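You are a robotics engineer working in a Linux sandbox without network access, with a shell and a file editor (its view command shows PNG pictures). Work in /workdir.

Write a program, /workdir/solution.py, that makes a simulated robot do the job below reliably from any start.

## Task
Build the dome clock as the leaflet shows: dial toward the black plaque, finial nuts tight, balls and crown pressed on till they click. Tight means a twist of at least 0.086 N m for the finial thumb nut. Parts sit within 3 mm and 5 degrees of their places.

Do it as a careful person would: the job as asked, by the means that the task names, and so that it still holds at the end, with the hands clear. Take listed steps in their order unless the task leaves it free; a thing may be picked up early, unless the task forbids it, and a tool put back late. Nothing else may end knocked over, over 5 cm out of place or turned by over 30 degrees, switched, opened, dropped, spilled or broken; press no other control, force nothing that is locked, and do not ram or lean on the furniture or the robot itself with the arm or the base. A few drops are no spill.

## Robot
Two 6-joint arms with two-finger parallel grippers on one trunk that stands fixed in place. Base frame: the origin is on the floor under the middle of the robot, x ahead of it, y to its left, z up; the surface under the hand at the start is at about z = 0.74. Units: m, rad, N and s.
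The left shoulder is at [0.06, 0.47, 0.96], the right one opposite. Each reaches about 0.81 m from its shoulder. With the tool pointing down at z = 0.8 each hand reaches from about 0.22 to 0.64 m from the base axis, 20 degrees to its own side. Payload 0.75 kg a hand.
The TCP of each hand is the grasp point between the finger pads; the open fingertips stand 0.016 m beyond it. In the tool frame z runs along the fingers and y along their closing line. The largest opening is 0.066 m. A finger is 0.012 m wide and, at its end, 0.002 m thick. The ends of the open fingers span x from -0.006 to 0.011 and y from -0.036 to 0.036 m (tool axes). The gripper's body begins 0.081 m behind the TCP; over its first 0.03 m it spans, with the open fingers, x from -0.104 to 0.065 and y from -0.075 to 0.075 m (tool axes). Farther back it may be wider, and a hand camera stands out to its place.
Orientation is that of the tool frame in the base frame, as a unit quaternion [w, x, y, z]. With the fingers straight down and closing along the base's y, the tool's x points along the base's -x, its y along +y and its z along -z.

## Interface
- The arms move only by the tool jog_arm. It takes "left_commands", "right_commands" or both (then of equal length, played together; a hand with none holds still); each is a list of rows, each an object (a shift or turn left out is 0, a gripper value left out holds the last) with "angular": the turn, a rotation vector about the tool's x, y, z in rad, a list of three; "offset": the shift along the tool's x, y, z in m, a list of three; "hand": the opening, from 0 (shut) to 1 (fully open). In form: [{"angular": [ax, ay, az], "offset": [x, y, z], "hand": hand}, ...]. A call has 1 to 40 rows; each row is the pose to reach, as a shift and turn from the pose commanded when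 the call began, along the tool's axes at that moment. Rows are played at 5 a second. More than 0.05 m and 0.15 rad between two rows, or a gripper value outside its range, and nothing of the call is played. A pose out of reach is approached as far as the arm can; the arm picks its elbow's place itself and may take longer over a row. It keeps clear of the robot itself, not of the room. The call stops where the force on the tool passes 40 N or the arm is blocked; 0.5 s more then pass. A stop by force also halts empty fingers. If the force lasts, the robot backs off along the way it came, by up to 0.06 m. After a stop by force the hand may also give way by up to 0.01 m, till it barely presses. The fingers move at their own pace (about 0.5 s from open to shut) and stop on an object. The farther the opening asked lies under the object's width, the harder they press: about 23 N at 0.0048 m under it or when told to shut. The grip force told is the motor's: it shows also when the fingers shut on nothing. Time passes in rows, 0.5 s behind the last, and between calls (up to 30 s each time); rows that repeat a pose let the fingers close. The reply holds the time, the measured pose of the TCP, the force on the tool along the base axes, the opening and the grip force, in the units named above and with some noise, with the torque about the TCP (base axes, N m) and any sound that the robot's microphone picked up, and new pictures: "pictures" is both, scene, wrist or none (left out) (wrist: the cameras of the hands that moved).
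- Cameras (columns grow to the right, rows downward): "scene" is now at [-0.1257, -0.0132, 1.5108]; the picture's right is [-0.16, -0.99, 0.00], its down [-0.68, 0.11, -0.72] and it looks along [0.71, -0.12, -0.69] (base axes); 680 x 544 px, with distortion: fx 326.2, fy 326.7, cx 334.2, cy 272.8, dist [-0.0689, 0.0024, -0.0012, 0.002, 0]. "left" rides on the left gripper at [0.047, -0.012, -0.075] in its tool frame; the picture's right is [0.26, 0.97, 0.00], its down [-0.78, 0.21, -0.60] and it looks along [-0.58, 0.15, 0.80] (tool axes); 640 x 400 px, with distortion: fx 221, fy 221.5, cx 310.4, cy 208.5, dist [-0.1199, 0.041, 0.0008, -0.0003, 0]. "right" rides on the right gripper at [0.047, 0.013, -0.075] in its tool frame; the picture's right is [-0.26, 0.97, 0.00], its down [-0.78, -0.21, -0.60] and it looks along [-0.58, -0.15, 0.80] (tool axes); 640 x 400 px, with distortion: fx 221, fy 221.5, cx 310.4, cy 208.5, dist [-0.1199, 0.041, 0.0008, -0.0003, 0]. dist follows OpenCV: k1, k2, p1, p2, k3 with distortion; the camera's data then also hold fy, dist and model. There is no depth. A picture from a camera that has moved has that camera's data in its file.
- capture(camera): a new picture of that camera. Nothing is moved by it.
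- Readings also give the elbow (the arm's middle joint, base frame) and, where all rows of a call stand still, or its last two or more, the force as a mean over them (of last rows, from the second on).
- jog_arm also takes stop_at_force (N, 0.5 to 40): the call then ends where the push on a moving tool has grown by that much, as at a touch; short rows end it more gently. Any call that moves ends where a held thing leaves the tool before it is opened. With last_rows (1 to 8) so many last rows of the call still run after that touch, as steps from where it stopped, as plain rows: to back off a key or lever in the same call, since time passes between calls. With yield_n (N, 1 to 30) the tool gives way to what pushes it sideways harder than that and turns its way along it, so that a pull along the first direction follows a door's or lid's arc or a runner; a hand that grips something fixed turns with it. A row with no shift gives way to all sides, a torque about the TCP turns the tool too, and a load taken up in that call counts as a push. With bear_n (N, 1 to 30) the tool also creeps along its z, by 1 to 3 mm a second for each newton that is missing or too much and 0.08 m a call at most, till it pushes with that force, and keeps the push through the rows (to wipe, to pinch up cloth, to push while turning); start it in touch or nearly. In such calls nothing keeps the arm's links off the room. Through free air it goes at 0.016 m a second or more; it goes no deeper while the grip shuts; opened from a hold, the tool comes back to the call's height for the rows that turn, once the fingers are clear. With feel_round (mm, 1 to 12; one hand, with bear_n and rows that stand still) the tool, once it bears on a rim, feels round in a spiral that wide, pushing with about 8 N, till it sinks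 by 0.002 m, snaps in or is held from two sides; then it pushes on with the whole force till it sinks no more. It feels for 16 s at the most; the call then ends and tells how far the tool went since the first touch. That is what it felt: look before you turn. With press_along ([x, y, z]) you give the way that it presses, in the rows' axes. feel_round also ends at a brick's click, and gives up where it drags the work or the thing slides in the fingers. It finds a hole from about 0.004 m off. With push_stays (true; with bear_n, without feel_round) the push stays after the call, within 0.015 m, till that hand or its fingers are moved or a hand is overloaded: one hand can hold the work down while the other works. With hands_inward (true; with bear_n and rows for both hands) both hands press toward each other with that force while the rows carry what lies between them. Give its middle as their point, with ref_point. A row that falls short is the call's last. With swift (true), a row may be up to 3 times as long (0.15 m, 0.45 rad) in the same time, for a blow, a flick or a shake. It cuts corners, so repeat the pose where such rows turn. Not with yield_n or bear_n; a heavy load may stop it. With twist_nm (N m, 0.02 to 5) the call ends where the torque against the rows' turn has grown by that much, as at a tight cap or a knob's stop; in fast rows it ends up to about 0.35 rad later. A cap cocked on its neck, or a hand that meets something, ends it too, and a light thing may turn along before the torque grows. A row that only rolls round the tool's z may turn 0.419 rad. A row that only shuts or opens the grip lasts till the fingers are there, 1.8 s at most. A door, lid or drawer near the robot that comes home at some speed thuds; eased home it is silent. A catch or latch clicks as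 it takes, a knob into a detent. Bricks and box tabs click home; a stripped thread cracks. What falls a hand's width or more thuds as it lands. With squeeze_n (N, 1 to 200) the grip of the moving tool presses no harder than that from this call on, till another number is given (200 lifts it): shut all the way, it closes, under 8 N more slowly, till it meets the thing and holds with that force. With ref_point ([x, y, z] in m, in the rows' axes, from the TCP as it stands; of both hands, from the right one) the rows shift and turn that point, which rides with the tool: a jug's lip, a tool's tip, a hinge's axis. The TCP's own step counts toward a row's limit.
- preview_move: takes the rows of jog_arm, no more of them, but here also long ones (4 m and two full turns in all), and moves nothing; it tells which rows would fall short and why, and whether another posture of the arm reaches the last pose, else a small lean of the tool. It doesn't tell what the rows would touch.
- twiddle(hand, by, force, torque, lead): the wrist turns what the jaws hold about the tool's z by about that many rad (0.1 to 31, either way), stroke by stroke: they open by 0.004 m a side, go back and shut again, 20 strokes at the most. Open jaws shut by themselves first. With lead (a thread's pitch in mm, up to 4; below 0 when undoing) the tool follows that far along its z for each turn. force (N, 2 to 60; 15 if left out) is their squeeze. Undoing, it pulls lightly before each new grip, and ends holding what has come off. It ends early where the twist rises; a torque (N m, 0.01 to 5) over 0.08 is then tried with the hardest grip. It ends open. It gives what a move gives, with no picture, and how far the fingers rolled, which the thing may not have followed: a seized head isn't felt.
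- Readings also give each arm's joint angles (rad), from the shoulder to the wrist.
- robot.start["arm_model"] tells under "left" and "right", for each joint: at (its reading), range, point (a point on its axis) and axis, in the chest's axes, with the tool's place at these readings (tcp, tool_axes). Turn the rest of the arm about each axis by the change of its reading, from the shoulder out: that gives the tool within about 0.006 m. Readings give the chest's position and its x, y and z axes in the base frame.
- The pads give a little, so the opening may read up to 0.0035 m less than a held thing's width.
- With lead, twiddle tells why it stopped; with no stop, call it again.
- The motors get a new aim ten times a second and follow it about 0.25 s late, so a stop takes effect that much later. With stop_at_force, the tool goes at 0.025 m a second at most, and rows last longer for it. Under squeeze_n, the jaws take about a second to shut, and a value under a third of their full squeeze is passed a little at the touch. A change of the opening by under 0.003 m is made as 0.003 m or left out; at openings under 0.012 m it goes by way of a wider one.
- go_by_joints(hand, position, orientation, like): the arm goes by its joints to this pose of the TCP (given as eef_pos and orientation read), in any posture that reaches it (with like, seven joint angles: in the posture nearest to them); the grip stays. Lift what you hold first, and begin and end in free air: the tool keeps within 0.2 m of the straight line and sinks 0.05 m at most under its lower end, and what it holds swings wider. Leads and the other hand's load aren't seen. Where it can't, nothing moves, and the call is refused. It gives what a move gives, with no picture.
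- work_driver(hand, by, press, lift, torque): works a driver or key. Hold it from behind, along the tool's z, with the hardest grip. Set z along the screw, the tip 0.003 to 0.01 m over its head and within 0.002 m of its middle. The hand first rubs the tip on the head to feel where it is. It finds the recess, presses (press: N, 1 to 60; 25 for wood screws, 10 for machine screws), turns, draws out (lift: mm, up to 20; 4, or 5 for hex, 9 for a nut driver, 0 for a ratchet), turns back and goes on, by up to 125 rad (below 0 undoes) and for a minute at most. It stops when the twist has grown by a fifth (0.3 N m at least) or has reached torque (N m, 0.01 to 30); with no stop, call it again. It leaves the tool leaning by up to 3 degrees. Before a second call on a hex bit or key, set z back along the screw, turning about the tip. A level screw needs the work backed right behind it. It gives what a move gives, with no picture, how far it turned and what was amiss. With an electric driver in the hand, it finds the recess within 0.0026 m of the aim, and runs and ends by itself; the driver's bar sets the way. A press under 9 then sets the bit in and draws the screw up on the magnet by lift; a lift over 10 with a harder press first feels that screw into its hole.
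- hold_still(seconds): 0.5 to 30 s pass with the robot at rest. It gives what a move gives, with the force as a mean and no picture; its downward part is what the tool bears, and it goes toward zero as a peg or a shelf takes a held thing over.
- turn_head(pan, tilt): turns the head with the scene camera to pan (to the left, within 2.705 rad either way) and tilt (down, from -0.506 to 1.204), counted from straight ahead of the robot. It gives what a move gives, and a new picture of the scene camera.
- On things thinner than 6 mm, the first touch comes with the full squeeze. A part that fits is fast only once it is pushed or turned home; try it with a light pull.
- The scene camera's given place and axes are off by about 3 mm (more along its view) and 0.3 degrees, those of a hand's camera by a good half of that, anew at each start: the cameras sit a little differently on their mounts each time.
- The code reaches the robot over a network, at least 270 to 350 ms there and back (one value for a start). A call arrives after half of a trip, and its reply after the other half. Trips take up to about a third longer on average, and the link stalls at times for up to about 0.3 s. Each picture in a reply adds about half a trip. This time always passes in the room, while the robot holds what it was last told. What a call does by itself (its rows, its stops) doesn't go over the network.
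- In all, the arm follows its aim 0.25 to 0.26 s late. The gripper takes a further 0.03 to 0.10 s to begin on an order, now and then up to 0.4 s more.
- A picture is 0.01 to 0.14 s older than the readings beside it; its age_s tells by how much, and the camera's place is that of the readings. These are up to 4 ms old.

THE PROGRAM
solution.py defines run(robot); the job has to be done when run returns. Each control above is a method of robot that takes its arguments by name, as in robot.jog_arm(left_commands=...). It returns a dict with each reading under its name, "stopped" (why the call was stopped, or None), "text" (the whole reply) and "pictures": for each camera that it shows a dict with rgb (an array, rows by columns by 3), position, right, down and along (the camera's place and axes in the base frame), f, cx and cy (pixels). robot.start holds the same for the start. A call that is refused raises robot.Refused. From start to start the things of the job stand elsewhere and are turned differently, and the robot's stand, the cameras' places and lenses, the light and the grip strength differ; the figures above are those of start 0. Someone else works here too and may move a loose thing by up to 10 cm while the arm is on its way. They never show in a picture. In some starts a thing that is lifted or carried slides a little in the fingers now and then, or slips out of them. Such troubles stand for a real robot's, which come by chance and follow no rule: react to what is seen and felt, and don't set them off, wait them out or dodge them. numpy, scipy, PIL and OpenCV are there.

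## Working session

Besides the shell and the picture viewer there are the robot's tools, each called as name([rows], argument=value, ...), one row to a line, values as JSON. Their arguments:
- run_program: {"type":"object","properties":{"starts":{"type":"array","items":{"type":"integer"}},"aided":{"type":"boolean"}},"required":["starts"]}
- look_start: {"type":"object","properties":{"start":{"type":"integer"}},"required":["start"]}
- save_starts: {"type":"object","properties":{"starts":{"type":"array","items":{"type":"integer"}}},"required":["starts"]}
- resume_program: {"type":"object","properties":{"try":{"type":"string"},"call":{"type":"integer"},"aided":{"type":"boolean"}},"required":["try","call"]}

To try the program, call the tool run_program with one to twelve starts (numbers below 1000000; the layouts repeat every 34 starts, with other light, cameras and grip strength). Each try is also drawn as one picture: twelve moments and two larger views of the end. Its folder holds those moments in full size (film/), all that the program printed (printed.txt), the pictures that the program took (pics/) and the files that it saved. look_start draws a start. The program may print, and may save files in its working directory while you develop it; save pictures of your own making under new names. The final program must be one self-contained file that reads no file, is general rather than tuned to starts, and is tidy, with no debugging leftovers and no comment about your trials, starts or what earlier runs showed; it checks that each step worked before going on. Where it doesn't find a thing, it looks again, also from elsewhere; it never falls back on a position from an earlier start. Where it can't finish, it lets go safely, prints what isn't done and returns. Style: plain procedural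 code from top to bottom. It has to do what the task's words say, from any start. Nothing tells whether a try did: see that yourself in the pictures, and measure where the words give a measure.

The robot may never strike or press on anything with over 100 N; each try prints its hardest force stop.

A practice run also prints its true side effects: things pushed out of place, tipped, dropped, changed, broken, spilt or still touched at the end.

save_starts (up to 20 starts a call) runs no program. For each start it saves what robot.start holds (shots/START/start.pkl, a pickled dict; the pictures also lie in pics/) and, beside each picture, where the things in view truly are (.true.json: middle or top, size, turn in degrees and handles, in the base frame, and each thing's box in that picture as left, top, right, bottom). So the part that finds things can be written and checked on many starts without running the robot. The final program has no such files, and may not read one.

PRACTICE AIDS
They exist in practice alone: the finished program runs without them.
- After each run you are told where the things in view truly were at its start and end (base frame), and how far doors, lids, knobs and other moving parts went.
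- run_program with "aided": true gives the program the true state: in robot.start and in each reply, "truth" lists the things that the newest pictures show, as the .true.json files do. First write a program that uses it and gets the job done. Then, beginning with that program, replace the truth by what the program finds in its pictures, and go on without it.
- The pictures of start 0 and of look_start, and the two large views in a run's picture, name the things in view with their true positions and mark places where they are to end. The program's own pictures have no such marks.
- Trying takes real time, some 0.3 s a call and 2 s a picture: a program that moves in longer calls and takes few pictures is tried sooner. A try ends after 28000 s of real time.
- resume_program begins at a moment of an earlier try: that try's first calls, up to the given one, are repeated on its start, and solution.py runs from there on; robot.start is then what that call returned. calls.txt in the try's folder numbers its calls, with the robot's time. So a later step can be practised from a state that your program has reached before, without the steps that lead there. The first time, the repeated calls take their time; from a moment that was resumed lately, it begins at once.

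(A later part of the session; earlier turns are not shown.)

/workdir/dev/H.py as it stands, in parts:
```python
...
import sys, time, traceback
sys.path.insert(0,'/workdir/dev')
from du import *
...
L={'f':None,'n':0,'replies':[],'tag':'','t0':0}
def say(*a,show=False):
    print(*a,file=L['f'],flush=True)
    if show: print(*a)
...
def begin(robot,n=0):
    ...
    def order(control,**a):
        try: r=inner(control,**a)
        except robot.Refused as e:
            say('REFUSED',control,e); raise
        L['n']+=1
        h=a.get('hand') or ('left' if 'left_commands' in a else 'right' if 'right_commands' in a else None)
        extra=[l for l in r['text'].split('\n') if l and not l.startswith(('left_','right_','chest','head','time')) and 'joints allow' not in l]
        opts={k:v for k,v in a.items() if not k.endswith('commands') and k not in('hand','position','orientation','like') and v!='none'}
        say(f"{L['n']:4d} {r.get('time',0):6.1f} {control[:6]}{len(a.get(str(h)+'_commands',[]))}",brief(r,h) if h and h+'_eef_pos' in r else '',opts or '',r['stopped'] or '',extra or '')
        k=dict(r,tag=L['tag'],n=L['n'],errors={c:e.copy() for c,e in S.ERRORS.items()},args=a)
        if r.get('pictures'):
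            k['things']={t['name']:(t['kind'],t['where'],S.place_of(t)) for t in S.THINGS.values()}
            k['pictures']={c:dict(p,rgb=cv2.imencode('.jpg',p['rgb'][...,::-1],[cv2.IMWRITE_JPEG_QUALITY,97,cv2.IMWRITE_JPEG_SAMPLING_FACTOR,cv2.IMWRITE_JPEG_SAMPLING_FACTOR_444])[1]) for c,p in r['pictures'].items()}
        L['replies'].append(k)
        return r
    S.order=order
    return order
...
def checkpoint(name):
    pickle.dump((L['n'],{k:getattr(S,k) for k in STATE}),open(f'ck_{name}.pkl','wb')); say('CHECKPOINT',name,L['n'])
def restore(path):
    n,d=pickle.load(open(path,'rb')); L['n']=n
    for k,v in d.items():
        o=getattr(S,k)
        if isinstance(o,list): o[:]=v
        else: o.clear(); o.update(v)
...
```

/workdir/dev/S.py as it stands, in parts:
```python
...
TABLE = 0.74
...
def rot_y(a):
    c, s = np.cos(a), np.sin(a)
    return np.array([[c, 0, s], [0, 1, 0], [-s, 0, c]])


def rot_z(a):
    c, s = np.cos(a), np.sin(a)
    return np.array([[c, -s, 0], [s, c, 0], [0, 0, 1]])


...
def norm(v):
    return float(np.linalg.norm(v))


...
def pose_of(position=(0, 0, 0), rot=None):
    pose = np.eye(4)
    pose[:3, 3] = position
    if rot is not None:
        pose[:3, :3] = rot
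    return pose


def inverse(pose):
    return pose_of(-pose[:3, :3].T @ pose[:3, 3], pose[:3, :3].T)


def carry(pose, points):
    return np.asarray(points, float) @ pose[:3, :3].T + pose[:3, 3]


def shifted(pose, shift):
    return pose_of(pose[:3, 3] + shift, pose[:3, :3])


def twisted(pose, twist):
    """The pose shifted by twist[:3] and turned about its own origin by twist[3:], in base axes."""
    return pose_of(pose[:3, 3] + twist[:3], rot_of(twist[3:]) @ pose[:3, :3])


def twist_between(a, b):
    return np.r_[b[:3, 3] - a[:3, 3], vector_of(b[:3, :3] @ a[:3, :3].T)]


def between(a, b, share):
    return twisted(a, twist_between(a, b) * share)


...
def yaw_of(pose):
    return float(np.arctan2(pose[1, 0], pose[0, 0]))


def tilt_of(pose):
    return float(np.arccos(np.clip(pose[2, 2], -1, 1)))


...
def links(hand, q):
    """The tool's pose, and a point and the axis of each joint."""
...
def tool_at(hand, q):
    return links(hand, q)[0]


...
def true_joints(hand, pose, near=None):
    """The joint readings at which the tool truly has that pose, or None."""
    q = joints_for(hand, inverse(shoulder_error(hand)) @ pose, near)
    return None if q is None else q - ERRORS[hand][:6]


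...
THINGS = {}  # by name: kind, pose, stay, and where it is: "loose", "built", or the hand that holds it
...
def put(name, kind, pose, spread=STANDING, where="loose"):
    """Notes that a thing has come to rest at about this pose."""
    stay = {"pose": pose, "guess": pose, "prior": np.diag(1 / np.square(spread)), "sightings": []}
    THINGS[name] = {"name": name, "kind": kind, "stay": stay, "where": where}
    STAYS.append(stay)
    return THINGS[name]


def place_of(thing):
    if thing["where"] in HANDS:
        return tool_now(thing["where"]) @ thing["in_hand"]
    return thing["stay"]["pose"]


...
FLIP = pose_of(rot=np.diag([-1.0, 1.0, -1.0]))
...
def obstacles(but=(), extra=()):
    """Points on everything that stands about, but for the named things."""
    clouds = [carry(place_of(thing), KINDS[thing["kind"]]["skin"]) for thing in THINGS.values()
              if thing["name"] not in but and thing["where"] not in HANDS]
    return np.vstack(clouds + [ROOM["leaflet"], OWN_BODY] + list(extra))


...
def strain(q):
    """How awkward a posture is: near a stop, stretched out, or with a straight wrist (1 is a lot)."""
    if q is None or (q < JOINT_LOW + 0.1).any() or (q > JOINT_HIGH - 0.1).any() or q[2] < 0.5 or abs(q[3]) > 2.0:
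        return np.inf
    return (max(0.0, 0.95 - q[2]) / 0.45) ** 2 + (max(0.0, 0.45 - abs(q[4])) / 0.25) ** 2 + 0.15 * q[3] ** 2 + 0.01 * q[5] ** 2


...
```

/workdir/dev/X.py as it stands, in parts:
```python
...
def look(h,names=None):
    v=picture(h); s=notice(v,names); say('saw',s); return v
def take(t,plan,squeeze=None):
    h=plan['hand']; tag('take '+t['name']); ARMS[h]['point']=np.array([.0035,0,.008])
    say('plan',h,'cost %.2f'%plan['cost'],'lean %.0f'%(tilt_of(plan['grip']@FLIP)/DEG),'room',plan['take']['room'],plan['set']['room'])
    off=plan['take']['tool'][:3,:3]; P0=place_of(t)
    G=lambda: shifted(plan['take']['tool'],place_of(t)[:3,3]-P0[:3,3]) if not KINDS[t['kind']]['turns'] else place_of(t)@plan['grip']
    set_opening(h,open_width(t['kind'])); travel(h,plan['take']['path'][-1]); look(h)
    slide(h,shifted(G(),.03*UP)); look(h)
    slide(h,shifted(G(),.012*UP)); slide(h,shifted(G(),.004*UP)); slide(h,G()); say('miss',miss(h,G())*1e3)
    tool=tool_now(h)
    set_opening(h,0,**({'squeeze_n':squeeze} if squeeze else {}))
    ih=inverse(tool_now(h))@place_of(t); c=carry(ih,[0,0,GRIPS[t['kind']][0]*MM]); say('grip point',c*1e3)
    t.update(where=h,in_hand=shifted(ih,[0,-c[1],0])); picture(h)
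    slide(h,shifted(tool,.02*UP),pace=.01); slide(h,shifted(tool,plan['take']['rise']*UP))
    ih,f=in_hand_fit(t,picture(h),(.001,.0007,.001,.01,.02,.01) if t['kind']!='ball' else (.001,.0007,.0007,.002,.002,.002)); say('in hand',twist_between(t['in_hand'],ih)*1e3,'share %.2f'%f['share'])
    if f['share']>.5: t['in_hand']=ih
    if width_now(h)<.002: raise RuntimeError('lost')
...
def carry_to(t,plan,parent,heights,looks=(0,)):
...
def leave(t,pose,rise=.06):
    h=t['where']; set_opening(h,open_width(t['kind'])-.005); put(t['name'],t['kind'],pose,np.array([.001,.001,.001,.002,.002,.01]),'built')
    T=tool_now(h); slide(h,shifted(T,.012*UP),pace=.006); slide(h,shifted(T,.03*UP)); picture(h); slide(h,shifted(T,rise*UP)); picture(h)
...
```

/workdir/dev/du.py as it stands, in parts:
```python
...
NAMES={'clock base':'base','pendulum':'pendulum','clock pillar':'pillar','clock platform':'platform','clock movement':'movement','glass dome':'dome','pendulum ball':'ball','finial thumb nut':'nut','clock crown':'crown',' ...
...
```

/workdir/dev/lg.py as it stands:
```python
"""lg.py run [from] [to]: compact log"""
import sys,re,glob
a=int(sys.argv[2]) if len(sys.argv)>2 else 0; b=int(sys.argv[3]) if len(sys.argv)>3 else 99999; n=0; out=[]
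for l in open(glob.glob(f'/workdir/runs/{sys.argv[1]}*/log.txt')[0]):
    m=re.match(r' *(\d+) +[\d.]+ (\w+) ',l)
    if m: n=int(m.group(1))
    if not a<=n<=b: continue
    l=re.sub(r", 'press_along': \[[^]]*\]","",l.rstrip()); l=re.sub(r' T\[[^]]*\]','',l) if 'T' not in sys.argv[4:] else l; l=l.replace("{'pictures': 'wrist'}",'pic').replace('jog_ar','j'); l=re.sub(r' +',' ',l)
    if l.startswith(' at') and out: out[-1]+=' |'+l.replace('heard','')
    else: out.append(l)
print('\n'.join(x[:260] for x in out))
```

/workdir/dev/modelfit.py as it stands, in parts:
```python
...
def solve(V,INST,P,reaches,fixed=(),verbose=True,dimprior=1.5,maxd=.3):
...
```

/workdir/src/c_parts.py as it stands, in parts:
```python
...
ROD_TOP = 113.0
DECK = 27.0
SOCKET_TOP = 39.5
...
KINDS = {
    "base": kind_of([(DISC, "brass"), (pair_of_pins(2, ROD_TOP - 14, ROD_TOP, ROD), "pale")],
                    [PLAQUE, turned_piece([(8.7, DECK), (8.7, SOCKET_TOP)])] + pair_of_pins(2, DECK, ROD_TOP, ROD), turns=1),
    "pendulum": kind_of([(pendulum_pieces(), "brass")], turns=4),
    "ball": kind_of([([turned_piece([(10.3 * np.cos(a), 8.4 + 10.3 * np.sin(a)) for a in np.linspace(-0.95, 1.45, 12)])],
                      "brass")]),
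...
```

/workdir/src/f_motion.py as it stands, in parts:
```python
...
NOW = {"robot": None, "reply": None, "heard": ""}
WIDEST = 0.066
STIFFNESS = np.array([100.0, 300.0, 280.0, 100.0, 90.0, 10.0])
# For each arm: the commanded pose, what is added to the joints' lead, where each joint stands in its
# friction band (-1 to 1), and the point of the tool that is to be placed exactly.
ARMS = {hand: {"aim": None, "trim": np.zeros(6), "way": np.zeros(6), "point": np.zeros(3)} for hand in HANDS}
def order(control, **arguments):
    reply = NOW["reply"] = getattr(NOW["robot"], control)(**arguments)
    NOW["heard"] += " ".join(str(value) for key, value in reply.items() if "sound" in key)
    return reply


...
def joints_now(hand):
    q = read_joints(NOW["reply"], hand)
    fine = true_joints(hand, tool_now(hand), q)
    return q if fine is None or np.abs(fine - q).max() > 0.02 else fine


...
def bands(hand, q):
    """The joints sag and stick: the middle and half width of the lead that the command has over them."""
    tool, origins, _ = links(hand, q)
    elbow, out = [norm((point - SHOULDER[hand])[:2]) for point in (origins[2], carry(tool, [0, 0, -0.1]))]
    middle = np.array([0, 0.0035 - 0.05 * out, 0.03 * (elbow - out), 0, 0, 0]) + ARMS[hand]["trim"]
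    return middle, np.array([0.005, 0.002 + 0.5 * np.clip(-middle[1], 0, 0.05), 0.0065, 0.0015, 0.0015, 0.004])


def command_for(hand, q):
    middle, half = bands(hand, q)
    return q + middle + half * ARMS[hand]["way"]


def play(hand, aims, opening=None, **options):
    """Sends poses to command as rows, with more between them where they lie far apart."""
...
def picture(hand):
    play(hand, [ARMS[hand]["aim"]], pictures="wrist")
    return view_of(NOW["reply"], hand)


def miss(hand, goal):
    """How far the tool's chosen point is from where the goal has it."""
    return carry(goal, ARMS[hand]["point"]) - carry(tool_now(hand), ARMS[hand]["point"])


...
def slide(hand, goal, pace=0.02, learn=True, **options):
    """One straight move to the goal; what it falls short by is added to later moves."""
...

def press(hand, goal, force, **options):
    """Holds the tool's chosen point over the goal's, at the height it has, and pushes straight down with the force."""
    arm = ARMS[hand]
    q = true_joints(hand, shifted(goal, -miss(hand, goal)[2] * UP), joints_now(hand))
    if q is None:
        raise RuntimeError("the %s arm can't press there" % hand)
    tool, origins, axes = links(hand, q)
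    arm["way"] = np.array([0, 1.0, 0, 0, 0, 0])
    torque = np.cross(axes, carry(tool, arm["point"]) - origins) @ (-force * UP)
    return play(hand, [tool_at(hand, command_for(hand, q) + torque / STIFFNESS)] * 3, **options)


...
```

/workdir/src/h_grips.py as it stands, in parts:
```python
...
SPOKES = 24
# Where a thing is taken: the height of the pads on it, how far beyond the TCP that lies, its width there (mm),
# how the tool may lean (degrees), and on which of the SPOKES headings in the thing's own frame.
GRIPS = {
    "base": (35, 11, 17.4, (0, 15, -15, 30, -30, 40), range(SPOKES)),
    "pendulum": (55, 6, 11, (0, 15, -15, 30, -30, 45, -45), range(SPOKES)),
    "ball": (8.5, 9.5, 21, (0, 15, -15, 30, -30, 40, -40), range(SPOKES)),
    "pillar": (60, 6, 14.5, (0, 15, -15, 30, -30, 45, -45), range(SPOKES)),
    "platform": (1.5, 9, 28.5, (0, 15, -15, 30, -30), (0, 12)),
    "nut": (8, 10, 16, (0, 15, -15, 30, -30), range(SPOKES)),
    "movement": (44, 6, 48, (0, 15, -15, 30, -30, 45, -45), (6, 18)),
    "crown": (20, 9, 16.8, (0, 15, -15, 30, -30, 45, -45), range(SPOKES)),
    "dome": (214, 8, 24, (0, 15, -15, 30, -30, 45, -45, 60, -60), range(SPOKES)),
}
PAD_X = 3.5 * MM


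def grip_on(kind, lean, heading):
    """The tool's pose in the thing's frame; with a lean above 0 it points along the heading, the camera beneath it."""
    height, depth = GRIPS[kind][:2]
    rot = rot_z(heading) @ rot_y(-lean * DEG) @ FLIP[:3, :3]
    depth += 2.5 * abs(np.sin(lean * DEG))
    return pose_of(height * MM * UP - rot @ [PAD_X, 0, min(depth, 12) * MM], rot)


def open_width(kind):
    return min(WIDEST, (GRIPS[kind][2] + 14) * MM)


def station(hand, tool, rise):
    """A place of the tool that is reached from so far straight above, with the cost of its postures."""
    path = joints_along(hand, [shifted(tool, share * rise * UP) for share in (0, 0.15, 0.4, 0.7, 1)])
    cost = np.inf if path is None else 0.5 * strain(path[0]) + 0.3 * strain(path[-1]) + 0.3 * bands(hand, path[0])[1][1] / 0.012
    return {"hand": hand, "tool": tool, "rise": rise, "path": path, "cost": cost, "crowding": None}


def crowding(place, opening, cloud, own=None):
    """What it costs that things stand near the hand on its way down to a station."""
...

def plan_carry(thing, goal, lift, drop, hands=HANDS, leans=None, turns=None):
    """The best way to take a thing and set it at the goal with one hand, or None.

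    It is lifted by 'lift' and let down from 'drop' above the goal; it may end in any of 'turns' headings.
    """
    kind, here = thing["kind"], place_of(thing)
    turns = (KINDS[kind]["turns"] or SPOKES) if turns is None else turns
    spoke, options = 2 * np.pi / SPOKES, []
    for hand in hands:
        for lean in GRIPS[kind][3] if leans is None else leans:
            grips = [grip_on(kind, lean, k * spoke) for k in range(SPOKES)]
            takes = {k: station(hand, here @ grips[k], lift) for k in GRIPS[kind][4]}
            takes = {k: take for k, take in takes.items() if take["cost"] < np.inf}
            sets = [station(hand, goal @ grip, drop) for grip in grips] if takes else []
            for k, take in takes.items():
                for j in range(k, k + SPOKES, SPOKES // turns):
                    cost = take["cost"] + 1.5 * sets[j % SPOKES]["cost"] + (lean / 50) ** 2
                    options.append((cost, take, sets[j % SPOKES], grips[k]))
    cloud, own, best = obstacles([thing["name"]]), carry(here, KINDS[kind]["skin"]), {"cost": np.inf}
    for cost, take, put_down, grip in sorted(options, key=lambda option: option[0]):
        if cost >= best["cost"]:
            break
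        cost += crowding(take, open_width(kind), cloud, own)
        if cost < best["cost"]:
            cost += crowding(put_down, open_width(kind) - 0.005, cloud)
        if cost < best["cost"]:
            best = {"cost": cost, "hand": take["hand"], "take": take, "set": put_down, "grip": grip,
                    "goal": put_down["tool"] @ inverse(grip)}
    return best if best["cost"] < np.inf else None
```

```bash
cd /workdir && ls runs | tail -2; python3 dev/lg.py 017
```

```text
016_start46
017_start46
 71 109.9 j1 L [380.2 14.1 872.4] F[0.0, 0.7, -2.5] w29.7 g0.1 pic
0.7906976744186046 [ 0.72 -3.76 1.02]
 72 111.8 j2 L [380.3 13.7 873.8] F[-0.4, 1.1, -1.6] w0.0 g21.2
 73 115.6 go_by_0 L [369. 7.4 881. ] F[3.7, -5.1, -0.7] w0.0 g21.8
 74 117.2 j3 L [370. 7.2 851.7] F[0.9, -1.3, 1.9] w0.0 g22.0 | at [ 0.61 -0.68 30.54]
 75 118.4 j2 L [369.3 8.6 832.9] F[-0.8, -0.8, 1.9] w0.0 g22.1 | at [-0.14 0.66 11.64]
 76 119.8 j2 L [369.7 7.9 825.1] F[0.1, -0.8, 1.3] w0.0 g21.6 | at [ 0.29 -0.01 3.84]
 77 121.0 j2 L [369.9 7.8 823.2] F[1.0, -0.7, 1.2] w0.0 g22.2 | at [ 0.52 -0.13 1.96]
 78 122.1 j1 L [369.8 7.9 822.9] F[0.0, -0.1, 2.2] w0.0 g22.3 pic
 79 123.8 j3 L [369.2 8.3 821. ] F[-0.2, 0.4, 2.9] w0.0 g22.1 | at [-0.2 0.38 -0.26] 3
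 80 125.5 j3 L [369. 8.2 820.7] F[-1.2, 1.5, 3.5] w0.0 g22.1 | at [-0.47 0.3 -0.48] 3
 81 127.0 j3 L [369. 8. 820.5] F[-2.4, 3.3, 6.1] w0.0 g21.8 | at [-0.44 0.09 -0.77] 6
 82 128.5 j3 L [368.7 7.9 820.2] F[-3.7, 3.5, 9.7] w0.0 g22.1 | at [-0.74 -0.01 -1.05] 9
 83 130.0 j3 L [368.6 7.6 819.9] F[-2.2, 2.4, 13.5] w0.0 g21.9 | at [-0.84 -0.26 -1.36] 12
 84 131.5 j3 L [368.7 7.7 818.8] F[-0.7, -1.3, 16.1] w0.0 g21.9 ['heard: snap'] | at [-0.73 -0.22 -2.45] 15
 85 132.6 j1 L [368.6 7.7 818.8] F[0.2, -0.6, 16.7] w0.0 g21.5 pic
 86 134.3 j3 L [368.6 7.6 818.7] F[-2.7, 2.1, 18.1] w0.0 g21.6 | at [-0.85 -0.3 -2.57] 18
 87 135.8 j3 L [368.6 7.3 818.5] F[0.4, -2.1, 21.6] w0.0 g21.3 | at [-0.81 -0.61 -2.76] 21
 88 137.3 j3 L [368.7 6.9 818.5] F[0.8, -3.5, 24.6] w0.0 g22.0 | at [-0.67 -1.08 -2.73] 24
 89 138.8 j3 L [368.7 6.7 818.3] F[1.1, -3.7, 27.4] w0.0 g22.2 | at [-0.66 -1.28 -2.93] 27
 90 139.9 j1 L [368.8 6.6 818.3] F[2.0, -2.5, 27.8] w0.0 g21.9 pic
 91 141.6 j3 L [368.7 6.7 818.2] F[0.9, -2.4, 28.9] w0.0 g21.8 | at [-0.66 -1.31 -3.03] 30
 92 143.2 j3 L [368.6 6.7 818.1] F[1.5, -4.3, 31.5] w0.0 g22.2 | at [-0.76 -1.31 -3.13] 33
 93 144.3 j1 L [368.6 6.6 818.1] F[1.7, -2.8, 30.8] w0.0 g21.8 pic
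 94 146.1 j3 L [368.9 8.4 836.1] F[2.8, -4.3, -2.1] w0.0 g22.2
 95 147.6 j3 L [368. 10.3 873.4] F[0.1, -0.7, -2.1] w0.0 g22.0
 96 149.4 j2 L [368.8 9.5 878. ] F[-0.9, 1.6, -2.0] w65.7 g0.0
 97 150.6 j1 L [368.9 9.3 878.4] F[-0.1, 1.8, -0.3] w65.7 g0.0 pic
real time 29
```

```bash
cd /workdir
python3 - <<'EOF'
s=open('/workdir/src/f_motion.py').read()
s=s.replace('''NOW["heard"] += " ".join(str(value) for key, value in reply.items() if "sound" in key)''','''NOW["heard"] += str(reply.get("heard") or "")''')
open('/workdir/src/f_motion.py','w').write(s)
s=open('/workdir/src/h_grips.py').read()
s=s.replace('''            takes = {k: station(hand, here @ grips[k], lift) for k in GRIPS[kind][4]}
''','''            level = [k for k in GRIPS[kind][4] if abs((here @ grips[k])[2, 1]) < 0.12 and (here @ grips[k])[2, 2] < -0.45]
            takes = {k: station(hand, here @ grips[k], lift) for k in level}
''').replace('''"nut": (8, 10, 16, (0, 15, -15, 30, -30), range''','''"nut": (9, 10, 16, (0, 15, -15, 30, -30, 45, -45), range''')
s=s.replace('''cost = take["cost"] + 1.5 * sets[j % SPOKES]["cost"] + (lean / 50) ** 2''','''cost = take["cost"] + 1.5 * sets[j % SPOKES]["cost"]''')
s=s.replace('''    cost = np.inf if path is None else 0.5 * strain(path[0]) + 0.3 * strain(path[-1]) + 0.3 * bands(hand, path[0])[1][1] / 0.012
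''','''    cost = np.inf
    if path:
        cost = 0.5 * strain(path[0]) + 0.3 * strain(path[-1]) + 25 * bands(hand, path[0])[1][1] + 0.5 * tilt_of(tool @ FLIP) ** 2
''')
open('/workdir/src/h_grips.py','w').write(s)
s=open('/workdir/dev/H.py').read()
s=s.replace("        L['replies'].append(k)\n","        L['replies'].append(k)\n        if r.get('truth'): L['truth']=r['truth']\n")
s+='''
def true(*names):
    for t in L.get('truth',[]):
        if NAMES.get(t['name']) in names: say('   TRUE',t['name'],t['centre'],'yaw',t['yaw'],'tilt',t['tilt'],t['foot_top_z'],{k:v for k,v in t.items() if k not in('name','centre','yaw','tilt','foot_top_z','box','size')})
'''
open('/workdir/dev/H.py','w').write(s)
EOF
cat >> dev/X.py <<'EOF'
def descend(h,g,at,zs,lag=.003):
    for dz in zs:
        slide(h,g(dz),learn=False); at()
        if -miss(h,g(dz))[2]>lag: return False
    return True
EOF
cat > solution.py <<'EOF'
import sys; sys.path.insert(0,'/workdir/dev')
from X import *
@guarded
def run(robot):
    restore('/workdir/runs/016_start46/ck_pend.pkl'); b=THINGS['base']
    for k,off in enumerate((0,.0015)):
        t=THINGS['pillar%d'%k]; plan=plan_carry(t,place_of(b)@pose_of([(2*k-1)*.049,0,.027]),.09,.12,['left']); h=plan['hand']
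        take(t,plan); g,at,rel=carry_to(t,plan,b,[.125,.10],(0,1))
        for dz in (.094,.090): slide(h,g(dz,(off,0))); at()
        picture(h)
        if not descend(h,lambda dz:g(dz,(off,0)),at,(.087,.084,.081,.078)):
            slide(h,g(.092)); slide(h,g(.089)); descend(h,g,at,(.087,.084,.081,.078))
        descend(h,g,at,(.07,.05,.03,.012,.004,0,-.003)); picture(h); leave(t,place_of(b)@rel,.08); true('pillar')
    t=THINGS['platform']; plan=plan_carry(t,place_of(b)@pose_of([0,0,.097]),.09,.06,['left']); h=plan['hand']
    take(t,plan); g,at,rel=carry_to(t,plan,b,[.07,.04,.026],(0,1))
    for dz in (.022,.019): slide(h,g(dz)); at()
    picture(h); descend(h,g,at,(.016,.013,.010,.005,.001,-.002)); picture(h); leave(t,place_of(b)@rel,.08); true('platform'); checkpoint('platform')
    t=THINGS['nut0']; plan=plan_carry(t,pose_of([.30,-.08,TABLE]),.07,.07); h=plan['hand']
    take(t,plan); g,at,rel=carry_to(t,plan,b,[.07,.03,.012],(0,)); descend(h,g,at,(.005,.002,0,-.001)); picture(h)
    leave(t,place_of(b)@rel,.08); true('nut'); t=put('nut0','nut',place_of(THINGS['nut0']),np.array([.003,.003,.0002,.002,.002,.01])); look(h); checkpoint('nutup')
EOF
```

```text
(no output)
```

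resume_program(try="016_start46", call=32, aided=true)

```text
start 46: the program ran to its end; ended at 218 s after 108 calls; force stops 0; side effects: none; picture: runs/018_start46/film.png
truly, at the start (base frame, m): clock base middle [0.392, 0.031, 0.796], turned 172.0 degrees; pendulum middle [0.521, 0.209, 0.772], turned 101.0 degrees; clock pillar middle [0.387, 0.372, 0.783], turned -98.0 degrees; clock pillar middle [0.38, 0.317, 0.783], turned -98.0 degrees; clock platform middle [0.44, 0.33, 0.766], turned -98.0 degrees; clock movement middle [0.478, -0.171, 0.776], turned 145.0 degrees; glass dome middle [0.633, -0.269, 0.851], turned -78.0 degrees; pendulum ball middle [0.43, 0.474, 0.749], turned 40.0 degrees; pendulum ball middle [0.258, 0.04, 0.749], turned -6.0 degrees; pendulum ball middle [0.346, 0.463, 0.749], turned 121.0 degrees; pendulum ball middle [0.566, 0.276, 0.749], turned -46.0 degrees; finial thumb nut middle [0.537, -0.074, 0.748], turned 97.0 degrees; finial thumb nut middle [0.493, -0.102, 0.748], turned 136.0 degrees; clock crown middle [0.237, -0.023, 0.748], turned 57.0 degrees; crown block middle [0.31, -0.24, 0.749], turned -90.0 degrees; clock parts board middle [0.376, 0.288, 0.751], turned -98.0 degrees
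truly, at the end (base frame, m): clock base middle [0.392, 0.031, 0.796], turned 172.0 degrees; pendulum middle [0.392, 0.03, 0.8], turned 82.0 degrees; clock pillar middle [0.441, 0.022, 0.803], turned -144.0 degrees; clock pillar middle [0.343, 0.037, 0.803], turned -127.0 degrees; clock platform middle [0.393, 0.029, 0.844], turned -8.0 degrees; clock movement middle [0.478, -0.171, 0.776], turned 145.0 degrees; glass dome middle [0.633, -0.269, 0.851], turned -78.0 degrees; pendulum ball middle [0.43, 0.474, 0.749], turned 40.0 degrees; pendulum ball middle [0.258, 0.04, 0.749], turned -6.0 degrees; pendulum ball middle [0.346, 0.463, 0.749], turned 121.0 degrees; pendulum ball middle [0.566, 0.276, 0.749], turned -46.0 degrees; finial thumb nut middle [0.537, -0.074, 0.748], turned 97.0 degrees; finial thumb nut middle [0.493, -0.102, 0.748], turned 136.0 degrees; clock crown middle [0.237, -0.023, 0.748], turned 57.0 degrees; clock parts board middle [0.376, 0.288, 0.751], turned -98.0 degrees; crown block middle [0.31, -0.24, 0.749], turned -90.0 degrees
Traceback (most recent call last):
  File "/workdir/dev/H.py", line 52, in run
    try: f(robot)
         ~^^^^^^^
  File "solution.py", line 18, in run
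    t=THINGS['nut0']; plan=plan_carry(t,pose_of([.30,-.08,TABLE]),.07,.07); h=plan['hand']
                                                                              ~~~~^^^^^^^^
TypeError: 'NoneType' object is not subscriptable
```

```bash
cd /workdir && python3 dev/lg.py 018 | grep -e "|" -e "## t" -e ^plan -e ^miss -e "^in hand" -e Err -e heard -e stopped -e TRUE -e CHECK
```

```text
## take pillar0
plan left cost 0.97 lean 15 room 0.012 0.00838280863375874
miss [ 0.12 0.05 -0.89]
in hand [-0.06 0.18 -0.36 -0.93 5.32 0.3 ] share 0.64
 50 79.6 j2 L [441.1 21.9 929.9] F[0.4, -0.1, 1.7] w15.8 g28.1 | at [ 0.1 0.2 94.3] tilt 0.1 
 51 80.8 j2 L [441.1 22.5 925. ] F[0.3, -1.5, 1.1] w15.8 g27.8 | at [ 0.1 0.8 89.4] tilt 0.1 
 53 83.5 j2 L [442.1 21.7 923. ] F[-1.4, 2.0, 0.4] w15.8 g27.9 | at [ 1.1 -0. 87.3] tilt 0.1 
 54 84.8 j2 L [442.1 21.7 922.6] F[1.9, -2.6, 0.9] w15.8 g28.4 | at [ 1.1 -0. 86.9] tilt 0.1 
 55 86.2 j2 L [441.9 21.7 921. ] F[2.2, -2.4, 0.0] w15.8 g28.1 | at [ 0.9 -0.2 85.3] tilt 0.3 
 58 90.1 j2 L [441.6 21.8 923.4] F[3.5, -3.7, -0.4] w15.8 g28.2 | at [ 0.6 0.2 87.8] tilt 0.0 
 59 91.5 j2 L [441.3 21.5 920.7] F[2.1, -2.2, -0.4] w15.8 g28.2 | at [ 0.4 -0.3 85.1] tilt 0.2 
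 60 92.9 j2 L [441.4 21.2 920.8] F[2.9, -3.1, 0.2] w15.8 g28.7 | at [ 0.6 -0.6 85.1] tilt 0.3 
 61 94.4 j2 L [441.8 20.4 909.2] F[0.2, 0.2, 3.1] w15.8 g27.7 | at [ 1.1 -1.7 73.5] tilt 0.4 
 TRUE clock pillar [0.441, 0.022, 0.803] yaw -144.0 tilt 0 [0.768, 0.838] {}
 TRUE clock pillar [0.38, 0.317, 0.783] yaw -98.0 tilt 0 [0.748, 0.818] {}
## take pillar1
plan left cost 0.86 lean 0 room 0.012 0.008191038162294285
miss [ 0.41 -0.44 0.06]
in hand [ 0.35 0.14 -0.25 4.42 2.18 -0.1 ] share 0.83
 86 135.7 j2 L [345.2 33.7 927.3] F[0.0, -0.2, 1.3] w15.2 g27.9 | at [ 0.4 -0.4 94.1] tilt 0.1 
 87 137.0 j2 L [346.5 35.1 922.9] F[-0.5, -0.3, 0.7] w15.2 g27.6 | at [ 1.8 0.7 89.7] tilt 0.2 
 89 139.9 j2 L [346.9 35. 919.8] F[0.3, -0.3, 1.3] w15.2 g28.0 | at [ 2.2 0.6 86.6] tilt 0.2 
 90 141.2 j2 L [345.9 34.8 916.5] F[0.5, -0.6, 1.9] w15.2 g27.9 | at [ 1.1 0.5 83.3] tilt 0.0 
 91 142.5 j2 L [345.8 34.2 913.3] F[-0.1, -0.2, 0.9] w15.2 g27.6 | at [ 0.9 -0. 80.1] tilt 0.1 
 92 143.8 j2 L [345.6 34.5 909.2] F[0.1, -1.4, 0.6] w15.2 g28.2 | at [ 0.8 0.2 76. ] tilt 0.0 
 93 145.2 j2 L [345.4 34.8 902.8] F[1.6, -0.2, 1.5] w15.2 g27.6 | at [ 0.6 0.5 69.6] tilt 0.0 
 94 146.6 j2 L [345.1 34. 882.8] F[0.6, 0.2, 0.1] w15.2 g27.8 | at [ 0.2 -0.1 49.6] tilt 0.1 
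 95 148.0 j2 L [344.8 34.5 863.3] F[0.2, -0.1, 0.0] w15.2 g28.0 | at [-0.1 0.2 30.1] tilt 0.1 
 96 149.3 j2 L [344.6 34.6 845.7] F[1.1, -0.6, 1.4] w15.2 g28.6 | at [-0.2 0.3 12.5] tilt 0.1 
 97 150.7 j2 L [344.6 34.4 836.8] F[0.8, -0.6, 1.6] w15.2 g27.9 | at [-0.2 0.1 3.6] tilt 0.1 
 98 152.0 j2 L [344.5 34.5 834.1] F[1.1, -0.5, 5.2] w15.2 g28.3 | at [-0.1 0.1 0.8] tilt 0.2 
 99 153.3 j2 L [344.7 34.3 834. ] F[-1.5, 1.5, 7.3] w15.2 g27.9 | at [ 0.1 -0.1 0.7] tilt 0.2 
 TRUE clock pillar [0.441, 0.022, 0.803] yaw -144.0 tilt 0 [0.768, 0.838] {}
 TRUE clock pillar [0.343, 0.037, 0.803] yaw -127.0 tilt 0 [0.768, 0.838] {}
## take platform
plan left cost 1.20 lean 0 room 0.005829968367921837 0.012
miss [-0.72 0.26 -0.71]
in hand [ 0.24 0.1 -0.7 4.18 -11.33 0.81] share 0.68
 125 196.1 j2 L [395.1 29.6 868.8] F[0.4, -2.0, 0.4] w27.4 g27.5 | at [-0.4 0.4 21.4] tilt 0.1 
 126 197.4 j2 L [396. 28.6 867.5] F[1.3, -1.5, 0.2] w27.4 g28.1 | at [ 0.5 -0.6 20.1] tilt 0.2 
 128 200.1 j2 L [394.9 30.2 859. ] F[0.7, -3.9, -0.3] w27.4 g27.9 | at [-0.5 1. 11.6] tilt 0.2 
 129 201.4 j2 L [394.9 30.1 858.5] F[-4.5, 4.1, -1.3] w27.4 g28.1 | at [-0.7 1. 11.1] tilt 0.5 
 130 202.7 j2 L [395.8 29. 854.3] F[1.3, -2.6, -0.2] w27.4 g28.0 | at [ 0.4 -0.1 6.9] tilt 0.2 
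 131 204.0 j2 L [395.2 30.1 850.2] F[1.2, -3.0, 0.6] w27.4 g27.8 | at [-0.3 1. 2.8] tilt 0.1 
 132 205.4 j2 L [395.1 29.8 848.5] F[-5.0, 4.9, 0.7] w27.4 g28.5 | at [-0.4 0.7 1.1] tilt 0.4 
 133 206.7 j2 L [396.6 28.1 848. ] F[1.6, -2.5, 9.0] w27.4 g27.9 | at [ 1.2 -1.1 0.5] tilt 0.3 
 TRUE clock platform [0.393, 0.029, 0.844] yaw -8.0 tilt 0 [0.838, 0.851] {}
CHECKPOINT platform 140
TypeError: 'NoneType' object is not subscriptable
```

```bash
cd /workdir
python3 - <<'EOF'
s=open('/workdir/src/f_motion.py').read()
s=s.replace('''def press(hand, goal''','''def push_now(hand):
    return NOW["reply"][hand + "_wrist_force"][2]


def nudge(hand, shift):
    """Lets the wrist, which sticks least, shift the tool's chosen point in all later moves."""
    tool, origins, axes = links(hand, joints_now(hand))
    lever = carry(tool, ARMS[hand]["point"]) - origins[3]
    slopes = np.r_[np.cross(axes[3:], lever).T[:2], [0.1 * axes[3:] @ UP]]
    ARMS[hand]["trim"][3:] += np.linalg.solve(slopes.T @ slopes + 0.02 ** 2 * np.eye(3), slopes.T @ np.r_[shift[:2], 0])


def sink(hand, goal, steer=0.6):
    """A step down on which no big joint turns back; while nothing is touched, the wrist takes up sideways errors."""
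    q = true_joints(hand, goal, joints_now(hand))
    if q is None:
        raise RuntimeError("the %s arm can't go down there" % hand)
    ARMS[hand]["way"][1] = 1.0
    aim = tool_at(hand, command_for(hand, q))
    count = int(norm(aim[:3, 3] - ARMS[hand]["aim"][:3, 3]) / 0.006) + 1
    done = play(hand, [between(ARMS[hand]["aim"], aim, k / count) for k in range(1, count + 1)] + [aim])
    if done and push_now(hand) < TOUCH:
        nudge(hand, steer * np.clip(miss(hand, goal), -0.003, 0.003))
    return done and push_now(hand) < TOUCH


def press(hand, goal''').replace('''WIDEST = 0.066
''','''WIDEST = 0.066
TOUCH = 4.0
''')
open('/workdir/src/f_motion.py','w').write(s)
s=open('/workdir/src/c_parts.py').read()
s=s.replace('DECK = 27.0','DECK = 27.7')
open('/workdir/src/c_parts.py','w').write(s)
s=open('/workdir/src/h_grips.py').read()
a=s.index('def grip_on'); b=s.index('def open_width')
s=s[:a]+'''def heading_of(pose):
    """Where a thing's axis points if it lies or leans, else where its own x points."""
    return float(np.arctan2(pose[1, 2], pose[0, 2])) if tilt_of(pose) > 0.2 else yaw_of(pose)


def tool_rot(heading, lean):
    """With a lean above 0 the tool points along the heading, the camera beneath it."""
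    return rot_z(heading) @ rot_y(-lean) @ FLIP[:3, :3]


def grips_on(kind, pose):
    """The poses of the tool that could take the thing where it is; the fingers close level, across its axis."""
    height, depth, _, steepest, spokes = GRIPS[kind]
    tools = []
    for lean in np.arange(-steepest, steepest + 1, 15) * DEG:
        for spoke in (0, SPOKES // 2) if tilt_of(pose) > 0.2 else spokes:
            rot = tool_rot(heading_of(pose) + spoke * 2 * np.pi / SPOKES, lean)
            pad = [PAD_X, 0, (depth + 3 * abs(np.sin(lean))) * MM]
            tools.append(pose_of(carry(pose, height * MM * UP) - rot @ pad, rot))
    return tools


def all_round(pose, count=SPOKES):
    """The pose turned about the vertical through its origin, in so many steps."""
    return [twisted(pose, np.r_[0, 0, 0, 0, 0, k * 2 * np.pi / count]) for k in range(count)]


'''+s[b:]
a=s.index('GRIPS = {'); b=s.index('PAD_X')
s=s[:a]+'''GRIPS = {
    "base": (35, 10, 17.4, 30, range(SPOKES)),
    "pendulum": (55, 6, 10.7, 45, range(SPOKES)),
    "ball": (8.8, 9.5, 19.6, 45, range(SPOKES)),
    "pillar": (60, 6, 15.5, 45, range(SPOKES)),
    "platform": (1.5, 9, 27.4, 30, (0, 12)),
    "nut": (9, 9.5, 15.5, 45, range(SPOKES)),
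    "movement": (44, 6, 47.5, 45, (6, 18)),
    "crown": (20, 9.5, 16.3, 45, range(SPOKES)),
    "dome": (214, 7, 23.5, 60, range(SPOKES)),
}
'''+s[b:]
s=s.replace("how the tool may lean (degrees)","how far the tool may lean (degrees)")
a=s.index('def plan_carry')
s=s[:a]+'''def plan_carry(thing, goals, lift, drop, hands=HANDS, steepest=None):
    """The best way to take a thing and set it at one of the goals with one hand, or None.

    It is lifted by 'lift' and let down from 'drop' above the goal, the tool leaning by 'steepest' at most.
    """
    kind, here = thing["kind"], place_of(thing)
    lowest = -np.cos(((GRIPS[kind][3] if steepest is None else steepest) + 4) * DEG)
    options, goals = [], np.array(goals)
    for hand in hands:
        sets = {}
        for tool in grips_on(kind, here):
            grip = inverse(here) @ tool
            ends = [end for end in goals @ grip if end[2, 2] < lowest]
            take = station(hand, tool, lift) if ends else {"cost": np.inf}
            for end in ends if take["cost"] < np.inf else ():
                key = np.floor(end[:3] * [100, 100, 100, 2000] + 0.37).tobytes()
                if key not in sets:
                    sets[key] = station(hand, end, drop)
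                options.append((take["cost"] + 1.5 * sets[key]["cost"], take, sets[key], grip))
    cloud, own, best = obstacles([thing["name"]]), carry(here, KINDS[kind]["skin"]), {"cost": np.inf}
    for cost, take, put_down, grip in sorted(options, key=lambda option: option[0]):
        if cost >= best["cost"]:
            break
        cost += crowding(take, open_width(kind), cloud, own)
        if cost < best["cost"]:
            cost += crowding(put_down, open_width(kind) - 0.005, cloud)
        if cost < best["cost"]:
            best = {"cost": cost, "hand": take["hand"], "take": take, "set": put_down, "grip": grip,
                    "goal": put_down["tool"] @ inverse(grip)}
    return best if best["cost"] < np.inf else None
'''
open('/workdir/src/h_grips.py','w').write(s)
s=open('/workdir/dev/X.py').read()
s=s.replace("""        slide(h,g(dz),learn=False); at()
        if -miss(h,g(dz))[2]>lag: return False""","""        ok=sink(h,g(dz)); at()
        if not ok: return False""")
s=s.replace("slide(h,shifted(G(),.004*UP)); slide(h,G());","sink(h,shifted(G(),.004*UP)); sink(h,G());")
s=s.replace("if not KINDS[t['kind']]['turns'] else","if not KINDS[t['kind']]['turns'] and tilt_of(P0)<.2 else")
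s+='''
def to_table(t,plan):
    b=THINGS['base']; h=plan['hand']; take(t,plan); g,at,rel=carry_to(t,plan,b,[.07,.03,.012],(0,)); descend(h,g,at,(.005,.002,0,-.001)); picture(h)
    leave(t,place_of(b)@rel,.07); true(t['kind']); P=place_of(THINGS[t['name']])
    t=put(t['name'],t['kind'],P,np.array([.003,.003,.0002,.002,.002,.1])); look(h); say('landed',twist_between(P,place_of(t))*1e3); return t
def lying(kind,xy): 
    r={'nut':.008,'crown':.0084}[kind]; return pose_of([xy[0],xy[1],TABLE+r],rot_y(np.pi/2))
'''
open('/workdir/dev/X.py','w').write(s)
EOF
cat > tmp/p1.py <<'EOF'
import sys; sys.path.insert(0,'/workdir/dev')
from X import *
restore('/workdir/runs/018_start46/ck_platform.pkl')
for n in ('nut0','nut1','crown'):
    t=THINGS[n]
    for nm,goals in (('up',all_round(pose_of([.30,-.08,TABLE]))),('lie',all_round(lying(t['kind'],[.30,-.08])))):
        t0=time.time(); p=plan_carry(t,goals,.07,.07); print(n,nm,p and (p['hand'],p['cost'],tilt_of(p['take']['tool']@FLIP)/DEG,p['take']['room'],p['set']['room']),time.time()-t0)
EOF
python3 tmp/p1.py
```

```text
nut0 up None 0.0022950172424316406
nut0 lie None 0.07268834114074707
nut1 up None 0.002466440200805664
nut1 lie ('right', np.float64(0.9053974924678444), 14.999999999999995, 0.010882856653631026, 0.012) 0.36943769454956055
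crown up None 0.02904963493347168
crown lie ('left', np.float64(1.698040529600009), 14.999999999999995, 0.003516520248451201, 0.012) 0.2471904754638672
```

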